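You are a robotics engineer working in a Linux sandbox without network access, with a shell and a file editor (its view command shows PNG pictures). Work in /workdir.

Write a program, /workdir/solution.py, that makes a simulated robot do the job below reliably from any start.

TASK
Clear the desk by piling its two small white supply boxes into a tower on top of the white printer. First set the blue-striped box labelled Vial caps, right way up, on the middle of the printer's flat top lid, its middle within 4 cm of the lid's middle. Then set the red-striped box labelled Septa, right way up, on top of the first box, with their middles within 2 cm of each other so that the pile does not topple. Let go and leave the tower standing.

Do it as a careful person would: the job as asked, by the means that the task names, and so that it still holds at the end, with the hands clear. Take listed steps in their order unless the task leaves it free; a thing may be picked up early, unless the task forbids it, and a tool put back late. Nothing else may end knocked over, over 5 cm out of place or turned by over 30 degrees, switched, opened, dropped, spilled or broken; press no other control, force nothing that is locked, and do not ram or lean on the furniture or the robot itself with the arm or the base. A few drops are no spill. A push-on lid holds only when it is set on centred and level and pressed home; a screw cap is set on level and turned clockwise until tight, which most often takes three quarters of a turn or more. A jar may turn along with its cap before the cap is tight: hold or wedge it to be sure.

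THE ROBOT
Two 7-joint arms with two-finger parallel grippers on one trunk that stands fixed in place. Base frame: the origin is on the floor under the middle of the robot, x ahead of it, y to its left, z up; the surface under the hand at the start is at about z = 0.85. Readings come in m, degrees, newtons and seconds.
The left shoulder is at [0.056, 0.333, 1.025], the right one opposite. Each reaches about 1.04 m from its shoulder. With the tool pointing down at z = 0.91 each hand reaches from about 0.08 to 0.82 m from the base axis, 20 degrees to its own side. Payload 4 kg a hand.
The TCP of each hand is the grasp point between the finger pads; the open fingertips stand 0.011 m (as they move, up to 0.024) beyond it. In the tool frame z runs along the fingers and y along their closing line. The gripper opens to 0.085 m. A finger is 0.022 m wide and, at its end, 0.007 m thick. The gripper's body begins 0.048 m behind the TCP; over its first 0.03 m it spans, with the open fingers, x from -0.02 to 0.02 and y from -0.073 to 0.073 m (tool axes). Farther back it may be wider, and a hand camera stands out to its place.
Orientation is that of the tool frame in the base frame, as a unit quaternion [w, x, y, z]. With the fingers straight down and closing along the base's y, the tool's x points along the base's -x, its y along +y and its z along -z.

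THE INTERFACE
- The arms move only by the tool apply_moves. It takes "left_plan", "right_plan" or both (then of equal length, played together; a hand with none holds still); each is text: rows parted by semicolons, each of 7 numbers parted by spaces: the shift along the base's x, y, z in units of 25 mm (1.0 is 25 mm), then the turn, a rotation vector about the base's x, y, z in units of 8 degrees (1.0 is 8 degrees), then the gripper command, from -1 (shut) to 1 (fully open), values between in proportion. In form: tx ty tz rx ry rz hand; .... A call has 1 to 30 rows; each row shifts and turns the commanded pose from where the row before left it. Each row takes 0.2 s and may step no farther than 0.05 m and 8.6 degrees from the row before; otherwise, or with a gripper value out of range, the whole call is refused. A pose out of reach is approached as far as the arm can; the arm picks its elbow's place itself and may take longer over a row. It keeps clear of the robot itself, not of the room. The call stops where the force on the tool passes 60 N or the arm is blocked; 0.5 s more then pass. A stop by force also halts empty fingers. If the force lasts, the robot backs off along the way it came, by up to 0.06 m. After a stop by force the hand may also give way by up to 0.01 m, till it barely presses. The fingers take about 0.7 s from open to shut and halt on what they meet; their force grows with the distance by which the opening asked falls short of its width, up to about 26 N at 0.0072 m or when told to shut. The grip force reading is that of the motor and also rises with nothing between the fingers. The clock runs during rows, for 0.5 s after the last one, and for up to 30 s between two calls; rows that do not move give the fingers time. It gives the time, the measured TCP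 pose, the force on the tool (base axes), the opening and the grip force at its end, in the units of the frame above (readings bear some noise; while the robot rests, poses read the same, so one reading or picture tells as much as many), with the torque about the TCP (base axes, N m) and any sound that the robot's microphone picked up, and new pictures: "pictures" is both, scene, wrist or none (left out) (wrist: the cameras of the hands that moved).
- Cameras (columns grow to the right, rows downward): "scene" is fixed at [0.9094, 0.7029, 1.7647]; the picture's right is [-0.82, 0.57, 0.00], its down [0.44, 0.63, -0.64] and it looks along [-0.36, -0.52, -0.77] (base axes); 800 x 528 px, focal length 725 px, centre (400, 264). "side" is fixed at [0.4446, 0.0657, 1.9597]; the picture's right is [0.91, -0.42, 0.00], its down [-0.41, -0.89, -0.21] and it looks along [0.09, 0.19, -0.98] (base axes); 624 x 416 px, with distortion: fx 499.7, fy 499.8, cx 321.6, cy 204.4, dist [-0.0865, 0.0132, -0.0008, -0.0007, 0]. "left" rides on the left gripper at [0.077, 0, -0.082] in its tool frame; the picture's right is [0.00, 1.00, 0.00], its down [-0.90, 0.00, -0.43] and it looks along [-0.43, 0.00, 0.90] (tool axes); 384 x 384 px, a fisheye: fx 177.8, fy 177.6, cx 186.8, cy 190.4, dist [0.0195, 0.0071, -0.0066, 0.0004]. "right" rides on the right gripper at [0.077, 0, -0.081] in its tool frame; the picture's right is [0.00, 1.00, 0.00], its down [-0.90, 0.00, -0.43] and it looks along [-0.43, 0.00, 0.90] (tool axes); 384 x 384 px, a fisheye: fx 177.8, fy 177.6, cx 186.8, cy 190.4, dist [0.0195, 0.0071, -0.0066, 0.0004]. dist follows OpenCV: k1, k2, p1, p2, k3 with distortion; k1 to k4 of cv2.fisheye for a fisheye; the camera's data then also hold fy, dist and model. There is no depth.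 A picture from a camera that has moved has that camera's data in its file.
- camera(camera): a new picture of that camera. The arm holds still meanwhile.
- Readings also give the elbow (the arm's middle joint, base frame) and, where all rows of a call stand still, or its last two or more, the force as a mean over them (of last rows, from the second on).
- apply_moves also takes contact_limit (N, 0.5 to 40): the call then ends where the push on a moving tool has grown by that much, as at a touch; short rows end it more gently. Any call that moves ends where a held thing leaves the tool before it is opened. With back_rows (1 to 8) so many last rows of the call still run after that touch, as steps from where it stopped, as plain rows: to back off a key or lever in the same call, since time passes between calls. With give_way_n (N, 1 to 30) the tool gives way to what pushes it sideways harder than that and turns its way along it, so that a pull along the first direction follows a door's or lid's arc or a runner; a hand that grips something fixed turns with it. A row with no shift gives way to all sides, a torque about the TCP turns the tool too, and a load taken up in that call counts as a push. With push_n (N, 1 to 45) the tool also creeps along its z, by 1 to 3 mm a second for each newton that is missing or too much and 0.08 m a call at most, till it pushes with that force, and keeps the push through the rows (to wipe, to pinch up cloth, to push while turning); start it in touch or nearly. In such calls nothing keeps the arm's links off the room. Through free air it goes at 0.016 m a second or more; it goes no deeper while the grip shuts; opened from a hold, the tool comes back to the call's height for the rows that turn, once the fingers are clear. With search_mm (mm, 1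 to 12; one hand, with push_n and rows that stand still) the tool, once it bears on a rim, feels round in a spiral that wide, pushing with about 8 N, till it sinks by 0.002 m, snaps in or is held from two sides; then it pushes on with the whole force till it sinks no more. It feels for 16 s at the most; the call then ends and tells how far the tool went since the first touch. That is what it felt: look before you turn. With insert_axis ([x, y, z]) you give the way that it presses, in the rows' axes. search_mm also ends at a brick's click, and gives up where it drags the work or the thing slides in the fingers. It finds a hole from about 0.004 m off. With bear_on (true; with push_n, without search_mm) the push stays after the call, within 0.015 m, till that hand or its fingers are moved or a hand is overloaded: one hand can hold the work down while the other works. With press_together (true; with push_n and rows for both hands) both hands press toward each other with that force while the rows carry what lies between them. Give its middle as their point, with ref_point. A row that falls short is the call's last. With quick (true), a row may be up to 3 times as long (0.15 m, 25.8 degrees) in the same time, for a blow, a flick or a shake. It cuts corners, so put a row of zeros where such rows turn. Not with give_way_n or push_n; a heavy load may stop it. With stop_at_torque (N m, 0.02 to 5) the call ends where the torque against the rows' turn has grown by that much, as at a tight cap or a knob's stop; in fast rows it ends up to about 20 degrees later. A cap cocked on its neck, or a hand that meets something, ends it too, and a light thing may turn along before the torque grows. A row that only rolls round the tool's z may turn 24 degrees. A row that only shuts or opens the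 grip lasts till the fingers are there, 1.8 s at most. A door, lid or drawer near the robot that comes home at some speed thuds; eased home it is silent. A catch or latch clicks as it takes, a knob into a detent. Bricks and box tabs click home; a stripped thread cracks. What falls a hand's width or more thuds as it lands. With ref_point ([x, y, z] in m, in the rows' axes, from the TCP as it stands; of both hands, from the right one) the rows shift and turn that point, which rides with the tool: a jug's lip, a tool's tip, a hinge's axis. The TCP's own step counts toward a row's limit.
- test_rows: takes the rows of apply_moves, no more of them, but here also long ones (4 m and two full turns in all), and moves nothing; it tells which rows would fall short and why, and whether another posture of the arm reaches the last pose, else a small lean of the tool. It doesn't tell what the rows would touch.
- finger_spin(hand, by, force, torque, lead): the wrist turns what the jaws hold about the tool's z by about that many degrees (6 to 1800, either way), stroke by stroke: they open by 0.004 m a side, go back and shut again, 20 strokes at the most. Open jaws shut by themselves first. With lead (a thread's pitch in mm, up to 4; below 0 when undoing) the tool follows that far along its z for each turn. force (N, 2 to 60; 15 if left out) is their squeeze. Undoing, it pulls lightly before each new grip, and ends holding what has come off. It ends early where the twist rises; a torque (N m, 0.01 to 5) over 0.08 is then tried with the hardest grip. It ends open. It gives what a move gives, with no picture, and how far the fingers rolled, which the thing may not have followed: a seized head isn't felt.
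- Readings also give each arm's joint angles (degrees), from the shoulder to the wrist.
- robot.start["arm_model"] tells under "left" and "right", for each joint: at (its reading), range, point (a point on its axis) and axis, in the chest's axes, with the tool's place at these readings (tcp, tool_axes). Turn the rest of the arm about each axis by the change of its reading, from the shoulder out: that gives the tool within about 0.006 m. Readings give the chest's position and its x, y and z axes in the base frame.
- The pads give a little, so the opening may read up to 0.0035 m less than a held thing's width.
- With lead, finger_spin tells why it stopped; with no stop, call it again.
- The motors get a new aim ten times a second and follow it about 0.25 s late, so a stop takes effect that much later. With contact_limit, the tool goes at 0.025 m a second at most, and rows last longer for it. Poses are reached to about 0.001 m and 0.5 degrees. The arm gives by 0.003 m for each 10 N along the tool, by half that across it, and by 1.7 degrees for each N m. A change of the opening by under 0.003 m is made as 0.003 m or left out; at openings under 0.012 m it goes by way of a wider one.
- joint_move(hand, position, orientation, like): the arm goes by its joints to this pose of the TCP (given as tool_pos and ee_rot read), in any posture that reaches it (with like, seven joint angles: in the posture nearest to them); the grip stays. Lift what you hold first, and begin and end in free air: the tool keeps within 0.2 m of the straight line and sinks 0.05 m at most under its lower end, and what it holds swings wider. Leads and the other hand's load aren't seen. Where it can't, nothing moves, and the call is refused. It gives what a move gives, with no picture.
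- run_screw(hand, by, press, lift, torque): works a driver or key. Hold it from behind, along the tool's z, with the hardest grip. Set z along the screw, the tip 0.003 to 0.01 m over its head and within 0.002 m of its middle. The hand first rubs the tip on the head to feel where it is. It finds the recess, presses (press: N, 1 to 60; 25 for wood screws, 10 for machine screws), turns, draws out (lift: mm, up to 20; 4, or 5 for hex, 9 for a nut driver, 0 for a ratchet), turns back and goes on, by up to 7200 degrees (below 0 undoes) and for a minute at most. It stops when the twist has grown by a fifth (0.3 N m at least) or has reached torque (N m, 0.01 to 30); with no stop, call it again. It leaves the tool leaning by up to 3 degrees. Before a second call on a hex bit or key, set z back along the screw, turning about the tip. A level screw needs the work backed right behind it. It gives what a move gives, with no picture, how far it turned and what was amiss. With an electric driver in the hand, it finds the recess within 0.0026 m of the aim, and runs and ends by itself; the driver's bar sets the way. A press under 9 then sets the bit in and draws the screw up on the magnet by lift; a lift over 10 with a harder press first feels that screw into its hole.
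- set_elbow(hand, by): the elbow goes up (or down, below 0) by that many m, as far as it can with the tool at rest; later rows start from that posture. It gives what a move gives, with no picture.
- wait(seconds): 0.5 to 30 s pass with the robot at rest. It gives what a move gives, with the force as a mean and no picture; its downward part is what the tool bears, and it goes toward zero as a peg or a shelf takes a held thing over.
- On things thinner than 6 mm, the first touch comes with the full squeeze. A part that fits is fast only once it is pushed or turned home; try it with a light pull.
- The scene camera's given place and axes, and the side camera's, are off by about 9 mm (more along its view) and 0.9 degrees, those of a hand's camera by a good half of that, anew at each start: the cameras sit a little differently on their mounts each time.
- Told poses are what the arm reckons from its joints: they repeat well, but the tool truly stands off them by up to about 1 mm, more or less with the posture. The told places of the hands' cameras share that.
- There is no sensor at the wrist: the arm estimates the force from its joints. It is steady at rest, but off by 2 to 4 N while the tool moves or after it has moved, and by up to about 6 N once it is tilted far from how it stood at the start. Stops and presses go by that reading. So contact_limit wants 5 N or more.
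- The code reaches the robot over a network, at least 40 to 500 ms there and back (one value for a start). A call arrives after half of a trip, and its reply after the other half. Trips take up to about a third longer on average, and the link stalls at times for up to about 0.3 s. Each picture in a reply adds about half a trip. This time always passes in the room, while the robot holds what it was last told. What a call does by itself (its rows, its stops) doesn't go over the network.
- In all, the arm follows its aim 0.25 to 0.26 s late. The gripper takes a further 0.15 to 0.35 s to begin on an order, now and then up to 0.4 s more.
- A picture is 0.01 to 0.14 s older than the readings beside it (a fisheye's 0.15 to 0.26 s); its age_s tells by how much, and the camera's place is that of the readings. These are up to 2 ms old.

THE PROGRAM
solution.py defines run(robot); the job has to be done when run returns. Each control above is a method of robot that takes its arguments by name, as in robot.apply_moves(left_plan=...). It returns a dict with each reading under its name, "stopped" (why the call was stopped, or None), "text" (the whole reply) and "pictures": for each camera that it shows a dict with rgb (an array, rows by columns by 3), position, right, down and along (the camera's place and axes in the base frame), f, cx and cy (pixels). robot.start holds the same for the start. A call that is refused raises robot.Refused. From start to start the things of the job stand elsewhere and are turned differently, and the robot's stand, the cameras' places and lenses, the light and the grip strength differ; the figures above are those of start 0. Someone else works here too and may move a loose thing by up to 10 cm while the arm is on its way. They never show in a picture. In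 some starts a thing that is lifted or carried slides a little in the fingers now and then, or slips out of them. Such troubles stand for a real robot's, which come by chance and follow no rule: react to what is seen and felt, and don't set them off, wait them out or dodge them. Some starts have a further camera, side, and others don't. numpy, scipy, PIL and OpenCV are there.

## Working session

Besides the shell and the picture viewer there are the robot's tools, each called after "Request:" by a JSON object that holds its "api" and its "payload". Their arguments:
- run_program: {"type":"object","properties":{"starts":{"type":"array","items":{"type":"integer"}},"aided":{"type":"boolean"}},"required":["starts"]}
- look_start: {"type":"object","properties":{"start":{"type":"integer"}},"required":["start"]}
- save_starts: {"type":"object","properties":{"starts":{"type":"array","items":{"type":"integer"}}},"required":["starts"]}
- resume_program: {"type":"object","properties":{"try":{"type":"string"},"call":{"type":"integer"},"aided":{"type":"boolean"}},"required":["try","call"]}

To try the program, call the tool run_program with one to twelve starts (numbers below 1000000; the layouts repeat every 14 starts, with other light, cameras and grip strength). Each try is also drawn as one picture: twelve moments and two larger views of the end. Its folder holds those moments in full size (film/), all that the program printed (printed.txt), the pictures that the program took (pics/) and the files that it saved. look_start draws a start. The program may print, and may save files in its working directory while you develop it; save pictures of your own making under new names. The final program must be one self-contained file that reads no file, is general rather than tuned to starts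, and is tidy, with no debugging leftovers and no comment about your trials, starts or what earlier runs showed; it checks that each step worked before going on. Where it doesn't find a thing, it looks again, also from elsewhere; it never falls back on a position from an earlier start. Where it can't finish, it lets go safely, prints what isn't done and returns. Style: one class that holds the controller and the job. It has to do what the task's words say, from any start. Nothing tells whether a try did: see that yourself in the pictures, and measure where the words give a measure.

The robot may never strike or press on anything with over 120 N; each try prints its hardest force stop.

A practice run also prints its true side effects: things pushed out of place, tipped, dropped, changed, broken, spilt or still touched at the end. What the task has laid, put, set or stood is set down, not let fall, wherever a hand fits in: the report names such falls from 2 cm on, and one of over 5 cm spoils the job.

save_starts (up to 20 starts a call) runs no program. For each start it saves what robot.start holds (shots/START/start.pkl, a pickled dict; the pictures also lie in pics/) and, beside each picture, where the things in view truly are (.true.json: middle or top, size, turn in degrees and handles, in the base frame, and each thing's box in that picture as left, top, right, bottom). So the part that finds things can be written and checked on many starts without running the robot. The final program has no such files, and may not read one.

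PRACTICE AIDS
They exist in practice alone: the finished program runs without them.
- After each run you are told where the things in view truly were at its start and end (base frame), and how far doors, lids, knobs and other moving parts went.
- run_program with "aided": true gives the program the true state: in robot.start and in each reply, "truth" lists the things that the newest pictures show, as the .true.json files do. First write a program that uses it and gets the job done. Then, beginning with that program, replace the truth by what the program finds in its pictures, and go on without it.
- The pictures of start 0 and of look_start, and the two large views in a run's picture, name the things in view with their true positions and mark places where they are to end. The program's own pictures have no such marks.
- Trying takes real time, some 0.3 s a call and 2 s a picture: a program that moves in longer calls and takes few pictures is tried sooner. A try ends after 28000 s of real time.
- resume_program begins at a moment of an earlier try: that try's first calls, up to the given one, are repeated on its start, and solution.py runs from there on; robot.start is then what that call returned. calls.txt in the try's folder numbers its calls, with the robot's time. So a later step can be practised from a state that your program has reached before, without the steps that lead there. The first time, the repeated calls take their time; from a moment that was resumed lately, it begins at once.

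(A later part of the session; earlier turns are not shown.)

View /workdir/view/s40017.png

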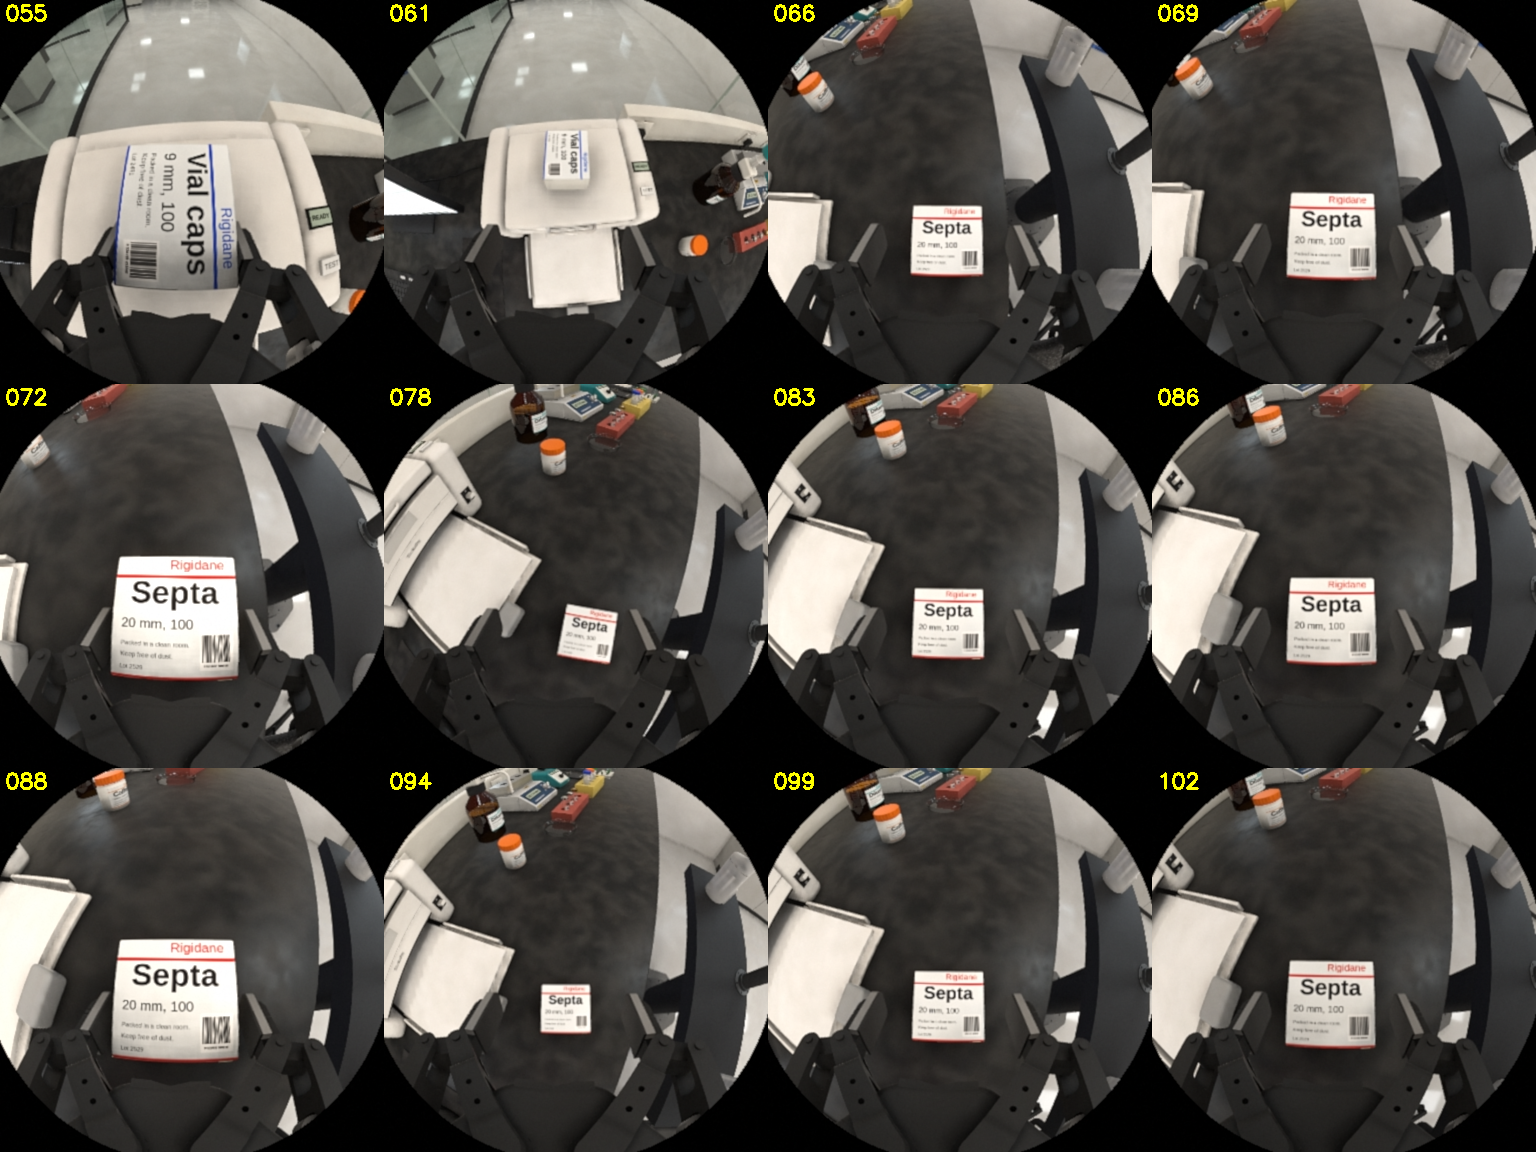

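View /workdir/view/s40020.png

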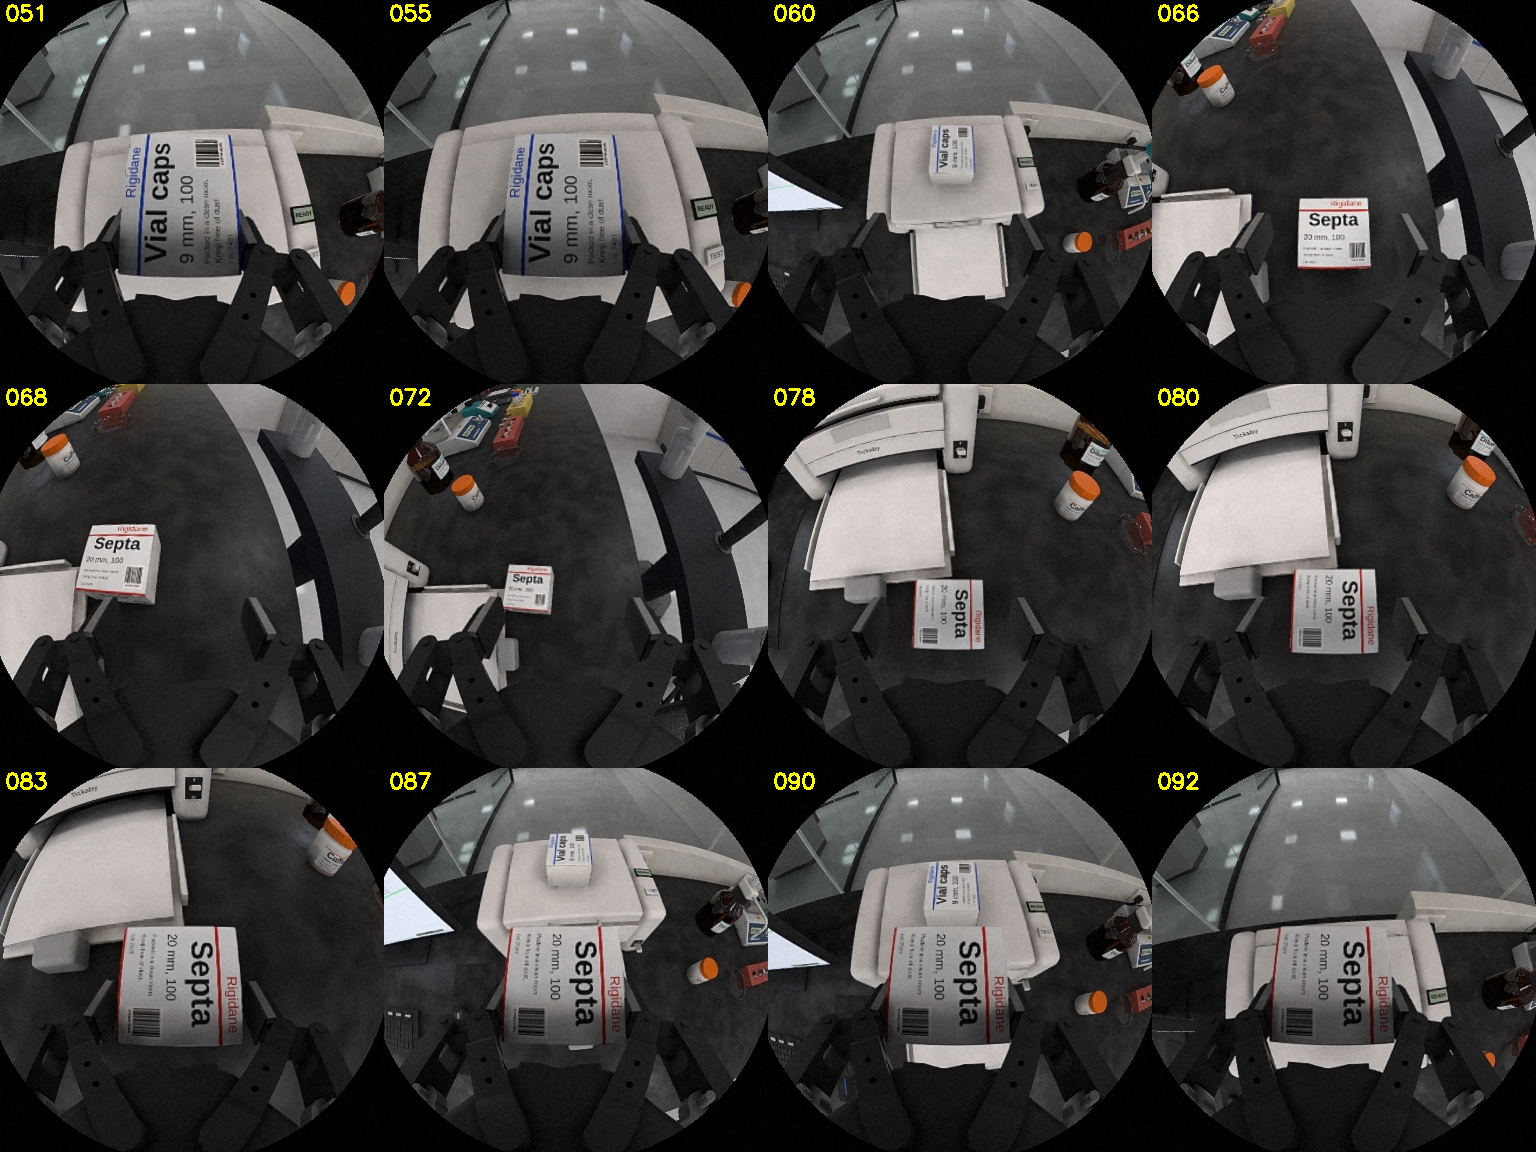

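Request:
{"api": "run_program", "payload": {"starts": [50013,50027,50041,50055,50069,50083,50097,50111,50125,50139,50153,50167]}}

```text
start 50013: the program ran to its end; ended at 167 s after 85 calls; force stops 0; side effects: none; picture: runs/016_start50013/film.png
truly, at the start (base frame, m): vial cap box middle [0.482, 0.344, 0.875], turned -145.0 degrees; printer top top [0.905, 0.262, 1.028], turned -90.0 degrees; septa box middle [0.427, 0.197, 0.872], turned -180.0 degrees; tablet jar cap middle [0.71, -0.07, 0.917], turned -85.0 degrees; tablet jar middle [0.71, -0.07, 0.886], turned -85.0 degrees; computer mouse middle [0.625, 0.537, 0.872], turned -85.0 degrees; printer test key middle [0.84, 0.119, 1.03], slid to -0.0 (shut 0.0, open 0.002); mouse mat middle [0.645, 0.52, 0.851], turned -92.0 degrees
truly, at the end (base frame, m): vial cap box middle [0.895, 0.265, 1.053], turned 175.0 degrees; printer top top [0.905, 0.262, 1.028], turned -90.0 degrees; septa box middle [0.895, 0.265, 1.1], turned -94.0 degrees; printer test key middle [0.84, 0.119, 1.03], slid to -0.0 (shut 0.0, open 0.002); printer lid middle [0.89, 0.262, 1.014], turned to -0.0 degrees (shut 0.0, open 100.0); paper stack middle [0.76, 0.262, 0.861], turned -90.0 degrees; printer power switch middle [0.779, 0.119, 0.914], turned to 36.0 degrees (shut 0.0, open 36.0); printer middle [0.798, 0.262, 0.939], turned -90.0 degrees; computer mouse middle [0.625, 0.537, 0.872], turned -85.0 degrees; headspace vial middle [0.67, -0.338, 0.892], turned -90.0 degrees; mouse mat middle [0.645, 0.52, 0.851], turned -92.0 degrees; crimp vial cap middle [0.67, -0.434, 0.926], turned -90.0 degrees; counting dish middle [0.655, -0.25, 0.859], turned -90.0 degrees; headspace vial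 middle [0.67, -0.386, 0.892], turned -90.0 degrees
truly, parts that move: printer test key slides from 0 (shut) to 2 (open) mm: -0 at the start, -0 to -0 on the way, -0 at the end; printer lid turns from 0 (shut) to 100 (open) degrees: -0 at the start, -0 to -0 on the way, -0 at the end; keyboard print key slides from 0 (shut) to 2 (open) mm: -0 at the start, -0 to -0 on the way, -0 at the end; printer power switch turns from 0 (shut) to 36 (open) degrees: 36 at the start, 36 to 36 on the way, 36 at the end
Taking the Vial caps box to a handier place on the desk.
Taking the Vial caps box to the printer.
Setback: the Vial caps box is no longer in the fingers.
Taking the Vial caps box to the printer.
Taking the Septa box to the printer.
The tower stands on the printer.

start 50027: the program ran to its end; ended at 181 s after 89 calls; force stops 0; side effects: none; picture: runs/016_start50027/film.png
truly, at the start (base frame, m): vial cap box middle [0.482, 0.344, 0.875], turned -145.0 degrees; printer top top [0.905, 0.262, 1.028], turned -90.0 degrees; septa box middle [0.427, 0.197, 0.872], turned -180.0 degrees; tablet jar cap middle [0.71, -0.07, 0.917], turned -85.0 degrees; tablet jar middle [0.71, -0.07, 0.886], turned -85.0 degrees; printer test key middle [0.84, 0.119, 1.03], slid to -0.0 (shut 0.0, open 0.002); printer power switch middle [0.779, 0.119, 0.914], turned to 36.0 degrees (shut 0.0, open 36.0)
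truly, at the end (base frame, m): vial cap box middle [0.899, 0.263, 1.053], turned 175.0 degrees; printer top top [0.905, 0.262, 1.028], turned -90.0 degrees; septa box middle [0.899, 0.262, 1.1], turned -95.0 degrees; printer test key middle [0.84, 0.119, 1.03], slid to -0.0 (shut 0.0, open 0.002); printer lid middle [0.89, 0.262, 1.014], turned to -0.0 degrees (shut 0.0, open 100.0); paper stack middle [0.76, 0.262, 0.861], turned -90.0 degrees; printer power switch middle [0.779, 0.119, 0.914], turned to 36.0 degrees (shut 0.0, open 36.0); printer middle [0.798, 0.262, 0.939], turned -90.0 degrees; computer mouse middle [0.625, 0.537, 0.872], turned -85.0 degrees; headspace vial middle [0.67, -0.338, 0.892], turned -90.0 degrees; mouse mat middle [0.645, 0.52, 0.851], turned -92.0 degrees; crimp vial cap middle [0.67, -0.434, 0.926], turned -90.0 degrees; counting dish middle [0.655, -0.25, 0.859], turned -90.0 degrees; headspace vial middle [0.67, -0.386, 0.892], turned -90.0 degrees
truly, parts that move: printer test key slides from 0 (shut) to 2 (open) mm: -0 at the start, -0 to -0 on the way, -0 at the end; printer power switch turns from 0 (shut) to 36 (open) degrees: 36 at the start, 36 to 36 on the way, 36 at the end; printer lid turns from 0 (shut) to 100 (open) degrees: -0 at the start, -0 to -0 on the way, -0 at the end; keyboard print key slides from 0 (shut) to 2 (open) mm: -0 at the start, -0 to -0 on the way, -0 at the end
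Taking the Vial caps box to a handier place on the desk.
Taking the Vial caps box to the printer.
Taking the Septa box to the printer.
Setback: the Septa box is no longer in the fingers.
Taking the Septa box to the printer.
The tower stands on the printer.

start 50041: the program ran to its end; ended at 144 s after 77 calls; force stops 0; side effects: none; picture: runs/016_start50041/film.png
truly, at the start (base frame, m): vial cap box middle [0.482, 0.344, 0.875], turned -145.0 degrees; printer top top [0.905, 0.262, 1.028], turned -90.0 degrees; septa box middle [0.427, 0.197, 0.872], turned -180.0 degrees; tablet jar cap middle [0.71, -0.07, 0.917], turned -85.0 degrees; tablet jar middle [0.71, -0.07, 0.886], turned -85.0 degrees; printer test key middle [0.84, 0.119, 1.03], slid to -0.0 (shut 0.0, open 0.002); printer power switch middle [0.779, 0.119, 0.914], turned to 36.0 degrees (shut 0.0, open 36.0)
truly, at the end (base frame, m): vial cap box middle [0.895, 0.26, 1.053], turned 175.0 degrees; printer top top [0.905, 0.262, 1.028], turned -90.0 degrees; septa box middle [0.895, 0.261, 1.1], turned -95.0 degrees; printer test key middle [0.84, 0.119, 1.03], slid to -0.0 (shut 0.0, open 0.002); printer lid middle [0.89, 0.262, 1.014], turned to -0.0 degrees (shut 0.0, open 100.0); paper stack middle [0.76, 0.262, 0.861], turned -90.0 degrees; printer power switch middle [0.779, 0.119, 0.914], turned to 36.0 degrees (shut 0.0, open 36.0); printer middle [0.798, 0.262, 0.939], turned -90.0 degrees; computer mouse middle [0.625, 0.537, 0.872], turned -85.0 degrees; headspace vial middle [0.67, -0.338, 0.892], turned -90.0 degrees; mouse mat middle [0.645, 0.52, 0.851], turned -92.0 degrees; crimp vial cap middle [0.67, -0.434, 0.926], turned -90.0 degrees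; counting dish middle [0.655, -0.25, 0.859], turned -90.0 degrees; headspace vial middle [0.67, -0.386, 0.892], turned -90.0 degrees
truly, parts that move: printer test key slides from 0 (shut) to 2 (open) mm: -0 at the start, -0 to -0 on the way, -0 at the end; printer power switch turns from 0 (shut) to 36 (open) degrees: 36 at the start, 36 to 36 on the way, 36 at the end; printer lid turns from 0 (shut) to 100 (open) degrees: -0 at the start, -0 to -0 on the way, -0 at the end; keyboard print key slides from 0 (shut) to 2 (open) mm: -0 at the start, -0 to -0 on the way, -0 at the end
Taking the Vial caps box to a handier place on the desk.
Taking the Vial caps box to the printer.
Taking the Septa box to the printer.
The tower stands on the printer.

start 50055: the program ran to its end; ended at 164 s after 72 calls; force stops 0; side effects: none; picture: runs/016_start50055/film.png
truly, at the start (base frame, m): vial cap box middle [0.482, 0.344, 0.875], turned -145.0 degrees; printer top top [0.905, 0.262, 1.028], turned -90.0 degrees; septa box middle [0.427, 0.197, 0.872], turned -180.0 degrees; tablet jar cap middle [0.71, -0.07, 0.917], turned -85.0 degrees; tablet jar middle [0.71, -0.07, 0.886], turned -85.0 degrees; printer test key middle [0.84, 0.119, 1.03], slid to -0.0 (shut 0.0, open 0.002); printer power switch middle [0.779, 0.119, 0.914], turned to 36.0 degrees (shut 0.0, open 36.0)
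truly, at the end (base frame, m): vial cap box middle [0.898, 0.264, 1.053], turned 175.0 degrees; printer top top [0.905, 0.262, 1.028], turned -90.0 degrees; septa box middle [0.898, 0.264, 1.1], turned -95.0 degrees; printer test key middle [0.84, 0.119, 1.03], slid to -0.0 (shut 0.0, open 0.002); printer lid middle [0.89, 0.262, 1.014], turned to -0.0 degrees (shut 0.0, open 100.0); paper stack middle [0.76, 0.262, 0.861], turned -90.0 degrees; printer power switch middle [0.779, 0.119, 0.914], turned to 36.0 degrees (shut 0.0, open 36.0); printer middle [0.798, 0.262, 0.939], turned -90.0 degrees; computer mouse middle [0.625, 0.537, 0.872], turned -85.0 degrees; mouse mat middle [0.645, 0.52, 0.851], turned -92.0 degrees; headspace vial middle [0.67, -0.338, 0.892], turned -90.0 degrees; crimp vial cap middle [0.67, -0.434, 0.926], turned -90.0 degrees; counting dish middle [0.655, -0.25, 0.859], turned -90.0 degrees; headspace vial middle [0.67, -0.386, 0.892], turned -90.0 degrees
truly, parts that move: printer test key slides from 0 (shut) to 2 (open) mm: -0 at the start, -0 to -0 on the way, -0 at the end; printer power switch turns from 0 (shut) to 36 (open) degrees: 36 at the start, 36 to 36 on the way, 36 at the end; printer lid turns from 0 (shut) to 100 (open) degrees: -0 at the start, -0 to -0 on the way, -0 at the end; instrument bench seventh top drawer slides from 0 (shut) to 380 (open) mm: 0 at the start, 0 to 0 on the way, 0 at the end; keyboard print key slides from 0 (shut) to 2 (open) mm: -0 at the start, -0 to -0 on the way, -0 at the end; instrument bench seventh medium drawer slides from 0 (shut) to 380 (open) mm: 0 at the start, 0 to 0 on the way, 0 at the end
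Taking the Vial caps box to a handier place on the desk.
Taking the Vial caps box to the printer.
Taking the Septa box to the printer.
The tower stands on the printer.

start 50069: the program ran to its end; ended at 305 s after 143 calls; force stops 0; side effects: none; picture: runs/016_start50069/film.png
truly, at the start (base frame, m): vial cap box middle [0.482, 0.344, 0.875], turned -145.0 degrees; printer top top [0.905, 0.262, 1.028], turned -90.0 degrees; septa box middle [0.427, 0.197, 0.872], turned -180.0 degrees; tablet jar cap middle [0.71, -0.07, 0.917], turned -85.0 degrees
truly, at the end (base frame, m): vial cap box middle [0.9, 0.26, 1.053], turned 175.0 degrees; printer top top [0.905, 0.262, 1.028], turned -90.0 degrees; septa box middle [0.899, 0.26, 1.1], turned -95.0 degrees; printer test key middle [0.84, 0.119, 1.03], slid to -0.0 (shut 0.0, open 0.002); printer lid middle [0.89, 0.262, 1.014], turned to -0.0 degrees (shut 0.0, open 100.0); paper stack middle [0.76, 0.262, 0.861], turned -90.0 degrees; printer power switch middle [0.779, 0.119, 0.914], turned to 36.0 degrees (shut 0.0, open 36.0); printer middle [0.798, 0.262, 0.939], turned -90.0 degrees; computer mouse middle [0.625, 0.537, 0.872], turned -85.0 degrees; headspace vial middle [0.67, -0.338, 0.892], turned -90.0 degrees; mouse mat middle [0.645, 0.52, 0.851], turned -92.0 degrees; crimp vial cap middle [0.67, -0.434, 0.926], turned -90.0 degrees; counting dish middle [0.655, -0.25, 0.859], turned -90.0 degrees; headspace vial middle [0.67, -0.386, 0.892], turned -90.0 degrees
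truly, parts that move: printer test key slides from 0 (shut) to 2 (open) mm: -0 at the start, -0 to -0 on the way, -0 at the end; printer lid turns from 0 (shut) to 100 (open) degrees: -0 at the start, -0 to -0 on the way, -0 at the end; printer power switch turns from 0 (shut) to 36 (open) degrees: 36 at the start, 36 to 36 on the way, 36 at the end; keyboard print key slides from 0 (shut) to 2 (open) mm: -0 at the start, -0 to -0 on the way, -0 at the end; instrument bench seventh medium drawer slides from 0 (shut) to 380 (open) mm: 0 at the start, 0 to 0 on the way, 0 at the end
Taking the Vial caps box to a handier place on the desk.
Setback: the Vial caps box is no longer in the fingers.
Taking the Vial caps box to the printer.
Setback: the Vial caps box is no longer in the fingers.
Taking the Vial caps box to a handier place on the desk.
Taking the Vial caps box to the printer.
Setback: the Vial caps box is no longer in the fingers.
Taking the Vial caps box to the printer.
Taking the Septa box to the printer.
Setback: the Septa box is no longer in the fingers.
Taking the Septa box to the printer.
Setback: the Septa box is no longer in the fingers.
Taking the Septa box to the printer.
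The tower stands on the printer.

start 50083: the program ran to its end; ended at 148 s after 71 calls; force stops 0; side effects: none; picture: runs/016_start50083/film.png
truly, at the start (base frame, m): vial cap box middle [0.482, 0.344, 0.875], turned -145.0 degrees; printer top top [0.905, 0.262, 1.028], turned -90.0 degrees; septa box middle [0.427, 0.197, 0.872], turned -180.0 degrees
truly, at the end (base frame, m): vial cap box middle [0.895, 0.261, 1.053], turned 175.0 degrees; printer top top [0.905, 0.262, 1.028], turned -90.0 degrees; septa box middle [0.894, 0.261, 1.1], turned -95.0 degrees; printer test key middle [0.84, 0.119, 1.03], slid to -0.0 (shut 0.0, open 0.002); printer lid middle [0.89, 0.262, 1.014], turned to -0.0 degrees (shut 0.0, open 100.0); paper stack middle [0.76, 0.262, 0.861], turned -90.0 degrees; printer power switch middle [0.779, 0.119, 0.914], turned to 36.0 degrees (shut 0.0, open 36.0); printer middle [0.798, 0.262, 0.939], turned -90.0 degrees; computer mouse middle [0.625, 0.537, 0.872], turned -85.0 degrees; headspace vial middle [0.67, -0.338, 0.892], turned -90.0 degrees; mouse mat middle [0.645, 0.52, 0.851], turned -92.0 degrees; crimp vial cap middle [0.67, -0.434, 0.926], turned -90.0 degrees; counting dish middle [0.655, -0.25, 0.859], turned -90.0 degrees; headspace vial middle [0.67, -0.386, 0.892], turned -90.0 degrees
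truly, parts that move: printer test key slides from 0 (shut) to 2 (open) mm: -0 at the start, -0 to -0 on the way, -0 at the end; printer lid turns from 0 (shut) to 100 (open) degrees: -0 at the start, -0 to -0 on the way, -0 at the end; printer power switch turns from 0 (shut) to 36 (open) degrees: 36 at the start, 36 to 36 on the way, 36 at the end; keyboard print key slides from 0 (shut) to 2 (open) mm: -0 at the start, -0 to -0 on the way, -0 at the end; instrument bench seventh medium drawer slides from 0 (shut) to 380 (open) mm: 0 at the start, 0 to 0 on the way, 0 at the end
Taking the Vial caps box to a handier place on the desk.
Setback: the Vial caps box is no longer in the fingers.
Taking the Vial caps box to the printer.
Taking the Septa box to the printer.
The tower stands on the printer.

start 50097: the program ran to its end; ended at 165 s after 74 calls; force stops 0; side effects: none; picture: runs/016_start50097/film.png
truly, at the start (base frame, m): vial cap box middle [0.482, 0.344, 0.875], turned -145.0 degrees; printer top top [0.905, 0.262, 1.028], turned -90.0 degrees; septa box middle [0.427, 0.197, 0.872], turned -180.0 degrees; tablet jar cap middle [0.71, -0.07, 0.917], turned -85.0 degrees; tablet jar middle [0.71, -0.07, 0.886], turned -85.0 degrees; printer test key middle [0.84, 0.119, 1.03], slid to -0.0 (shut 0.0, open 0.002); printer power switch middle [0.779, 0.119, 0.914], turned to 36.0 degrees (shut 0.0, open 36.0)
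truly, at the end (base frame, m): vial cap box middle [0.895, 0.264, 1.053], turned 176.0 degrees; printer top top [0.905, 0.262, 1.028], turned -90.0 degrees; septa box middle [0.896, 0.265, 1.1], turned -95.0 degrees; printer test key middle [0.84, 0.119, 1.03], slid to -0.0 (shut 0.0, open 0.002); printer lid middle [0.89, 0.262, 1.014], turned to -0.0 degrees (shut 0.0, open 100.0); paper stack middle [0.76, 0.262, 0.861], turned -90.0 degrees; printer power switch middle [0.779, 0.119, 0.914], turned to 36.0 degrees (shut 0.0, open 36.0); printer middle [0.797, 0.262, 0.939], turned -90.0 degrees; computer mouse middle [0.625, 0.537, 0.872], turned -85.0 degrees; mouse mat middle [0.645, 0.52, 0.851], turned -92.0 degrees; headspace vial middle [0.67, -0.338, 0.892], turned -90.0 degrees; crimp vial cap middle [0.67, -0.434, 0.926], turned -90.0 degrees; counting dish middle [0.655, -0.25, 0.859], turned -90.0 degrees; headspace vial middle [0.67, -0.386, 0.892], turned -90.0 degrees
truly, parts that move: printer test key slides from 0 (shut) to 2 (open) mm: -0 at the start, -0 to -0 on the way, -0 at the end; printer power switch turns from 0 (shut) to 36 (open) degrees: 36 at the start, 36 to 36 on the way, 36 at the end; printer lid turns from 0 (shut) to 100 (open) degrees: -0 at the start, -0 to -0 on the way, -0 at the end; keyboard print key slides from 0 (shut) to 2 (open) mm: -0 at the start, -0 to -0 on the way, -0 at the end
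Taking the Vial caps box to a handier place on the desk.
Taking the Vial caps box to the printer.
Taking the Septa box to the printer.
The tower stands on the printer.

start 50111: the program ran to its end; ended at 172 s after 83 calls; force stops 0; side effects: none; picture: runs/016_start50111/film.png
truly, at the start (base frame, m): vial cap box middle [0.482, 0.344, 0.875], turned -145.0 degrees; printer top top [0.905, 0.262, 1.028], turned -90.0 degrees; septa box middle [0.427, 0.197, 0.872], turned -180.0 degrees; tablet jar cap middle [0.71, -0.07, 0.917], turned -85.0 degrees; tablet jar middle [0.71, -0.07, 0.886], turned -85.0 degrees; printer test key middle [0.84, 0.119, 1.03], slid to -0.0 (shut 0.0, open 0.002); printer power switch middle [0.779, 0.119, 0.914], turned to 36.0 degrees (shut 0.0, open 36.0)
truly, at the end (base frame, m): vial cap box middle [0.9, 0.26, 1.053], turned 175.0 degrees; printer top top [0.905, 0.262, 1.028], turned -90.0 degrees; septa box middle [0.9, 0.261, 1.1], turned -95.0 degrees; printer test key middle [0.84, 0.119, 1.03], slid to -0.0 (shut 0.0, open 0.002); printer lid middle [0.89, 0.262, 1.014], turned to -0.0 degrees (shut 0.0, open 100.0); paper stack middle [0.76, 0.262, 0.861], turned -90.0 degrees; printer power switch middle [0.779, 0.119, 0.914], turned to 36.0 degrees (shut 0.0, open 36.0); printer middle [0.798, 0.262, 0.939], turned -90.0 degrees; computer mouse middle [0.625, 0.537, 0.872], turned -85.0 degrees; headspace vial middle [0.67, -0.338, 0.892], turned -90.0 degrees; mouse mat middle [0.645, 0.52, 0.851], turned -92.0 degrees; crimp vial cap middle [0.67, -0.434, 0.926], turned -90.0 degrees; counting dish middle [0.655, -0.25, 0.859], turned -90.0 degrees; headspace vial middle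 [0.67, -0.386, 0.892], turned -90.0 degrees
truly, parts that move: printer test key slides from 0 (shut) to 2 (open) mm: -0 at the start, -0 to -0 on the way, -0 at the end; printer power switch turns from 0 (shut) to 36 (open) degrees: 36 at the start, 36 to 36 on the way, 36 at the end; printer lid turns from 0 (shut) to 100 (open) degrees: -0 at the start, -0 to -0 on the way, -0 at the end; keyboard print key slides from 0 (shut) to 2 (open) mm: -0 at the start, -0 to -0 on the way, -0 at the end; keyboard stop key slides from 0 (shut) to 2 (open) mm: -0 at the start, -0 to -0 on the way, -0 at the end
Taking the Vial caps box to a handier place on the desk.
Setback: the Vial caps box is no longer where it was.
Taking the Vial caps box to a handier place on the desk.
Taking the Vial caps box to the printer.
Taking the Septa box to the printer.
The tower stands on the printer.

start 50125: the program ran to its end; ended at 146 s after 72 calls; force stops 0; side effects: none; picture: runs/016_start50125/film.png
truly, at the start (base frame, m): vial cap box middle [0.482, 0.344, 0.875], turned -145.0 degrees; printer top top [0.905, 0.262, 1.028], turned -90.0 degrees; septa box middle [0.427, 0.197, 0.872], turned -180.0 degrees; tablet jar cap middle [0.71, -0.07, 0.917], turned -85.0 degrees
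truly, at the end (base frame, m): vial cap box middle [0.899, 0.265, 1.053], turned 176.0 degrees; printer top top [0.905, 0.262, 1.028], turned -90.0 degrees; septa box middle [0.898, 0.264, 1.1], turned -94.0 degrees; printer test key middle [0.84, 0.119, 1.03], slid to -0.0 (shut 0.0, open 0.002); printer lid middle [0.89, 0.262, 1.014], turned to -0.0 degrees (shut 0.0, open 100.0); paper stack middle [0.76, 0.262, 0.861], turned -90.0 degrees; printer power switch middle [0.779, 0.119, 0.914], turned to 36.0 degrees (shut 0.0, open 36.0); printer middle [0.798, 0.262, 0.939], turned -90.0 degrees; computer mouse middle [0.625, 0.537, 0.872], turned -85.0 degrees; headspace vial middle [0.67, -0.338, 0.892], turned -90.0 degrees; mouse mat middle [0.645, 0.52, 0.851], turned -92.0 degrees; crimp vial cap middle [0.67, -0.434, 0.926], turned -90.0 degrees; counting dish middle [0.655, -0.25, 0.859], turned -90.0 degrees; headspace vial middle [0.67, -0.386, 0.892], turned -90.0 degrees
truly, parts that move: printer test key slides from 0 (shut) to 2 (open) mm: -0 at the start, -0 to -0 on the way, -0 at the end; printer lid turns from 0 (shut) to 100 (open) degrees: -0 at the start, -0 to -0 on the way, -0 at the end; printer power switch turns from 0 (shut) to 36 (open) degrees: 36 at the start, 36 to 36 on the way, 36 at the end; keyboard print key slides from 0 (shut) to 2 (open) mm: -0 at the start, -0 to -0 on the way, -0 at the end; instrument bench seventh medium drawer slides from 0 (shut) to 380 (open) mm: 0 at the start, 0 to 0 on the way, 0 at the end
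Taking the Vial caps box to a handier place on the desk.
Taking the Vial caps box to the printer.
Taking the Septa box to the printer.
The tower stands on the printer.

start 50139: the program ran to its end; ended at 158 s after 73 calls; force stops 0; side effects: none; picture: runs/016_start50139/film.png
truly, at the start (base frame, m): vial cap box middle [0.482, 0.344, 0.875], turned -145.0 degrees; printer top top [0.905, 0.262, 1.028], turned -90.0 degrees; septa box middle [0.427, 0.197, 0.872], turned -180.0 degrees; computer mouse middle [0.625, 0.537, 0.872], turned -85.0 degrees; tablet jar cap middle [0.71, -0.07, 0.917], turned -85.0 degrees
truly, at the end (base frame, m): vial cap box middle [0.896, 0.263, 1.053], turned 175.0 degrees; printer top top [0.905, 0.262, 1.028], turned -90.0 degrees; septa box middle [0.896, 0.263, 1.1], turned -95.0 degrees; printer test key middle [0.84, 0.119, 1.03], slid to -0.0 (shut 0.0, open 0.002); printer lid middle [0.89, 0.262, 1.014], turned to -0.0 degrees (shut 0.0, open 100.0); paper stack middle [0.76, 0.262, 0.861], turned -90.0 degrees; printer power switch middle [0.779, 0.119, 0.914], turned to 36.0 degrees (shut 0.0, open 36.0); printer middle [0.798, 0.262, 0.939], turned -90.0 degrees; computer mouse middle [0.625, 0.537, 0.872], turned -85.0 degrees; headspace vial middle [0.67, -0.338, 0.892], turned -90.0 degrees; mouse mat middle [0.645, 0.52, 0.851], turned -92.0 degrees; crimp vial cap middle [0.67, -0.434, 0.926], turned -90.0 degrees; counting dish middle [0.655, -0.25, 0.859], turned -90.0 degrees; headspace vial middle [0.67, -0.386, 0.892], turned -90.0 degrees
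truly, parts that move: printer test key slides from 0 (shut) to 2 (open) mm: -0 at the start, -0 to -0 on the way, -0 at the end; printer lid turns from 0 (shut) to 100 (open) degrees: -0 at the start, -0 to -0 on the way, -0 at the end; printer power switch turns from 0 (shut) to 36 (open) degrees: 36 at the start, 36 to 36 on the way, 36 at the end; keyboard print key slides from 0 (shut) to 2 (open) mm: -0 at the start, -0 to -0 on the way, -0 at the end; instrument bench seventh medium drawer slides from 0 (shut) to 380 (open) mm: 0 at the start, 0 to 0 on the way, 0 at the end
Taking the Vial caps box to a handier place on the desk.
Taking the Vial caps box to the printer.
Taking the Septa box to the printer.
The tower stands on the printer.

start 50153: the program ran to its end; ended at 164 s after 75 calls; force stops 0; side effects: none; picture: runs/016_start50153/film.png
truly, at the start (base frame, m): vial cap box middle [0.482, 0.344, 0.875], turned -145.0 degrees; printer top top [0.905, 0.262, 1.028], turned -90.0 degrees; septa box middle [0.427, 0.197, 0.872], turned -180.0 degrees; tablet jar cap middle [0.71, -0.07, 0.917], turned -85.0 degrees; tablet jar middle [0.71, -0.07, 0.886], turned -85.0 degrees; printer test key middle [0.84, 0.119, 1.03], slid to -0.0 (shut 0.0, open 0.002); printer power switch middle [0.779, 0.119, 0.914], turned to 36.0 degrees (shut 0.0, open 36.0)
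truly, at the end (base frame, m): vial cap box middle [0.899, 0.263, 1.053], turned 175.0 degrees; printer top top [0.905, 0.262, 1.028], turned -90.0 degrees; septa box middle [0.9, 0.263, 1.1], turned -94.0 degrees; printer test key middle [0.84, 0.119, 1.03], slid to -0.0 (shut 0.0, open 0.002); printer lid middle [0.89, 0.262, 1.014], turned to -0.0 degrees (shut 0.0, open 100.0); paper stack middle [0.76, 0.262, 0.861], turned -90.0 degrees; printer power switch middle [0.779, 0.119, 0.914], turned to 36.0 degrees (shut 0.0, open 36.0); toner cartridge middle [0.9, 0.262, 0.971], turned -90.0 degrees; printer middle [0.797, 0.262, 0.939], turned -90.0 degrees; computer mouse middle [0.625, 0.537, 0.872], turned -85.0 degrees; headspace vial middle [0.67, -0.338, 0.892], turned -90.0 degrees; mouse mat middle [0.645, 0.52, 0.851], turned -92.0 degrees; crimp vial cap middle [0.67, -0.434, 0.926], turned -90.0 degrees; counting dish middle [0.655, -0.25, 0.859], turned -90.0 degrees; headspace vial middle [0.67, -0.386, 0.892], turned -90.0 degrees
truly, parts that move: printer test key slides from 0 (shut) to 2 (open) mm: -0 at the start, -0 to -0 on the way, -0 at the end; printer power switch turns from 0 (shut) to 36 (open) degrees: 36 at the start, 36 to 36 on the way, 36 at the end; printer lid turns from 0 (shut) to 100 (open) degrees: -0 at the start, -0 to -0 on the way, -0 at the end; instrument bench seventh top drawer slides from 0 (shut) to 380 (open) mm: 0 at the start, 0 to 0 on the way, 0 at the end; keyboard print key slides from 0 (shut) to 2 (open) mm: -0 at the start, -0 to -0 on the way, -0 at the end; instrument bench seventh medium drawer slides from 0 (shut) to 380 (open) mm: 0 at the start, 0 to 0 on the way, 0 at the end
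Taking the Vial caps box to a handier place on the desk.
Taking the Vial caps box to the printer.
Taking the Septa box to the printer.
The tower stands on the printer.

start 50167: the program ran to its end; ended at 146 s after 72 calls; force stops 0; side effects: none; picture: runs/016_start50167/film.png
truly, at the start (base frame, m): vial cap box middle [0.482, 0.344, 0.875], turned -145.0 degrees; printer top top [0.905, 0.262, 1.028], turned -90.0 degrees; septa box middle [0.427, 0.197, 0.872], turned -180.0 degrees; computer mouse middle [0.625, 0.537, 0.872], turned -85.0 degrees
truly, at the end (base frame, m): vial cap box middle [0.9, 0.26, 1.053], turned 175.0 degrees; printer top top [0.905, 0.262, 1.028], turned -90.0 degrees; septa box middle [0.9, 0.261, 1.1], turned -95.0 degrees; printer test key middle [0.84, 0.119, 1.03], slid to -0.0 (shut 0.0, open 0.002); printer lid middle [0.89, 0.262, 1.014], turned to -0.0 degrees (shut 0.0, open 100.0); paper stack middle [0.76, 0.262, 0.861], turned -90.0 degrees; printer power switch middle [0.779, 0.119, 0.914], turned to 36.0 degrees (shut 0.0, open 36.0); printer middle [0.798, 0.262, 0.939], turned -90.0 degrees; computer mouse middle [0.625, 0.537, 0.872], turned -85.0 degrees; headspace vial middle [0.67, -0.338, 0.892], turned -90.0 degrees; mouse mat middle [0.645, 0.52, 0.851], turned -92.0 degrees; crimp vial cap middle [0.67, -0.434, 0.926], turned -90.0 degrees; counting dish middle [0.655, -0.25, 0.859], turned -90.0 degrees; headspace vial middle [0.67, -0.386, 0.892], turned -90.0 degrees
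truly, parts that move: printer test key slides from 0 (shut) to 2 (open) mm: -0 at the start, -0 to -0 on the way, -0 at the end; printer lid turns from 0 (shut) to 100 (open) degrees: -0 at the start, -0 to -0 on the way, -0 at the end; printer power switch turns from 0 (shut) to 36 (open) degrees: 36 at the start, 36 to 36 on the way, 36 at the end; keyboard print key slides from 0 (shut) to 2 (open) mm: -0 at the start, -0 to -0 on the way, -0 at the end; instrument bench seventh medium drawer slides from 0 (shut) to 380 (open) mm: 0 at the start, 0 to 0 on the way, 0 at the end
Taking the Vial caps box to a handier place on the desk.
Taking the Vial caps box to the printer.
Taking the Septa box to the printer.
The tower stands on the printer.
```

```bash
cd /workdir && cmp solution.py main.py && echo same && python3 -m py_compile solution.py && echo compiles && wc -l solution.py && ls -l --time-style=full-iso solution.py && grep -nE "open\(|pickle|imwrite|imread|truth|np\.load|np\.save" solution.py; grep -nE "^class |^def " solution.py; ls -d */ | head -40
```

```text
same
compiles
798 solution.py
-rw-r--r-- 1 agent agent 40967 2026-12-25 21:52:54.086224021 +0000 solution.py
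66:def wrap(angle):
70:def turn(vector):
74:def ahead(heading):
78:def tool_axes(stance):
84:def shifted(stance, up=0.0, on=0.0):
88:def along_with(stance, box, moved):
94:def between(way, step, degrees):
103:def gap(points, solid):
108:def blur(image, sigma):
112:def grid(columns, rows, pitch):
118:def sample(image, at):
122:def ink(image):
128:def draw_label(name):
144:def camera_pose(picture, mount):
150:def pixels(picture, mount, points):
159:def in_view(picture, at):
165:class TowerJob:
797:def run(robot):
__pycache__/
pics/
runs/
shots/
start0/
view/
```

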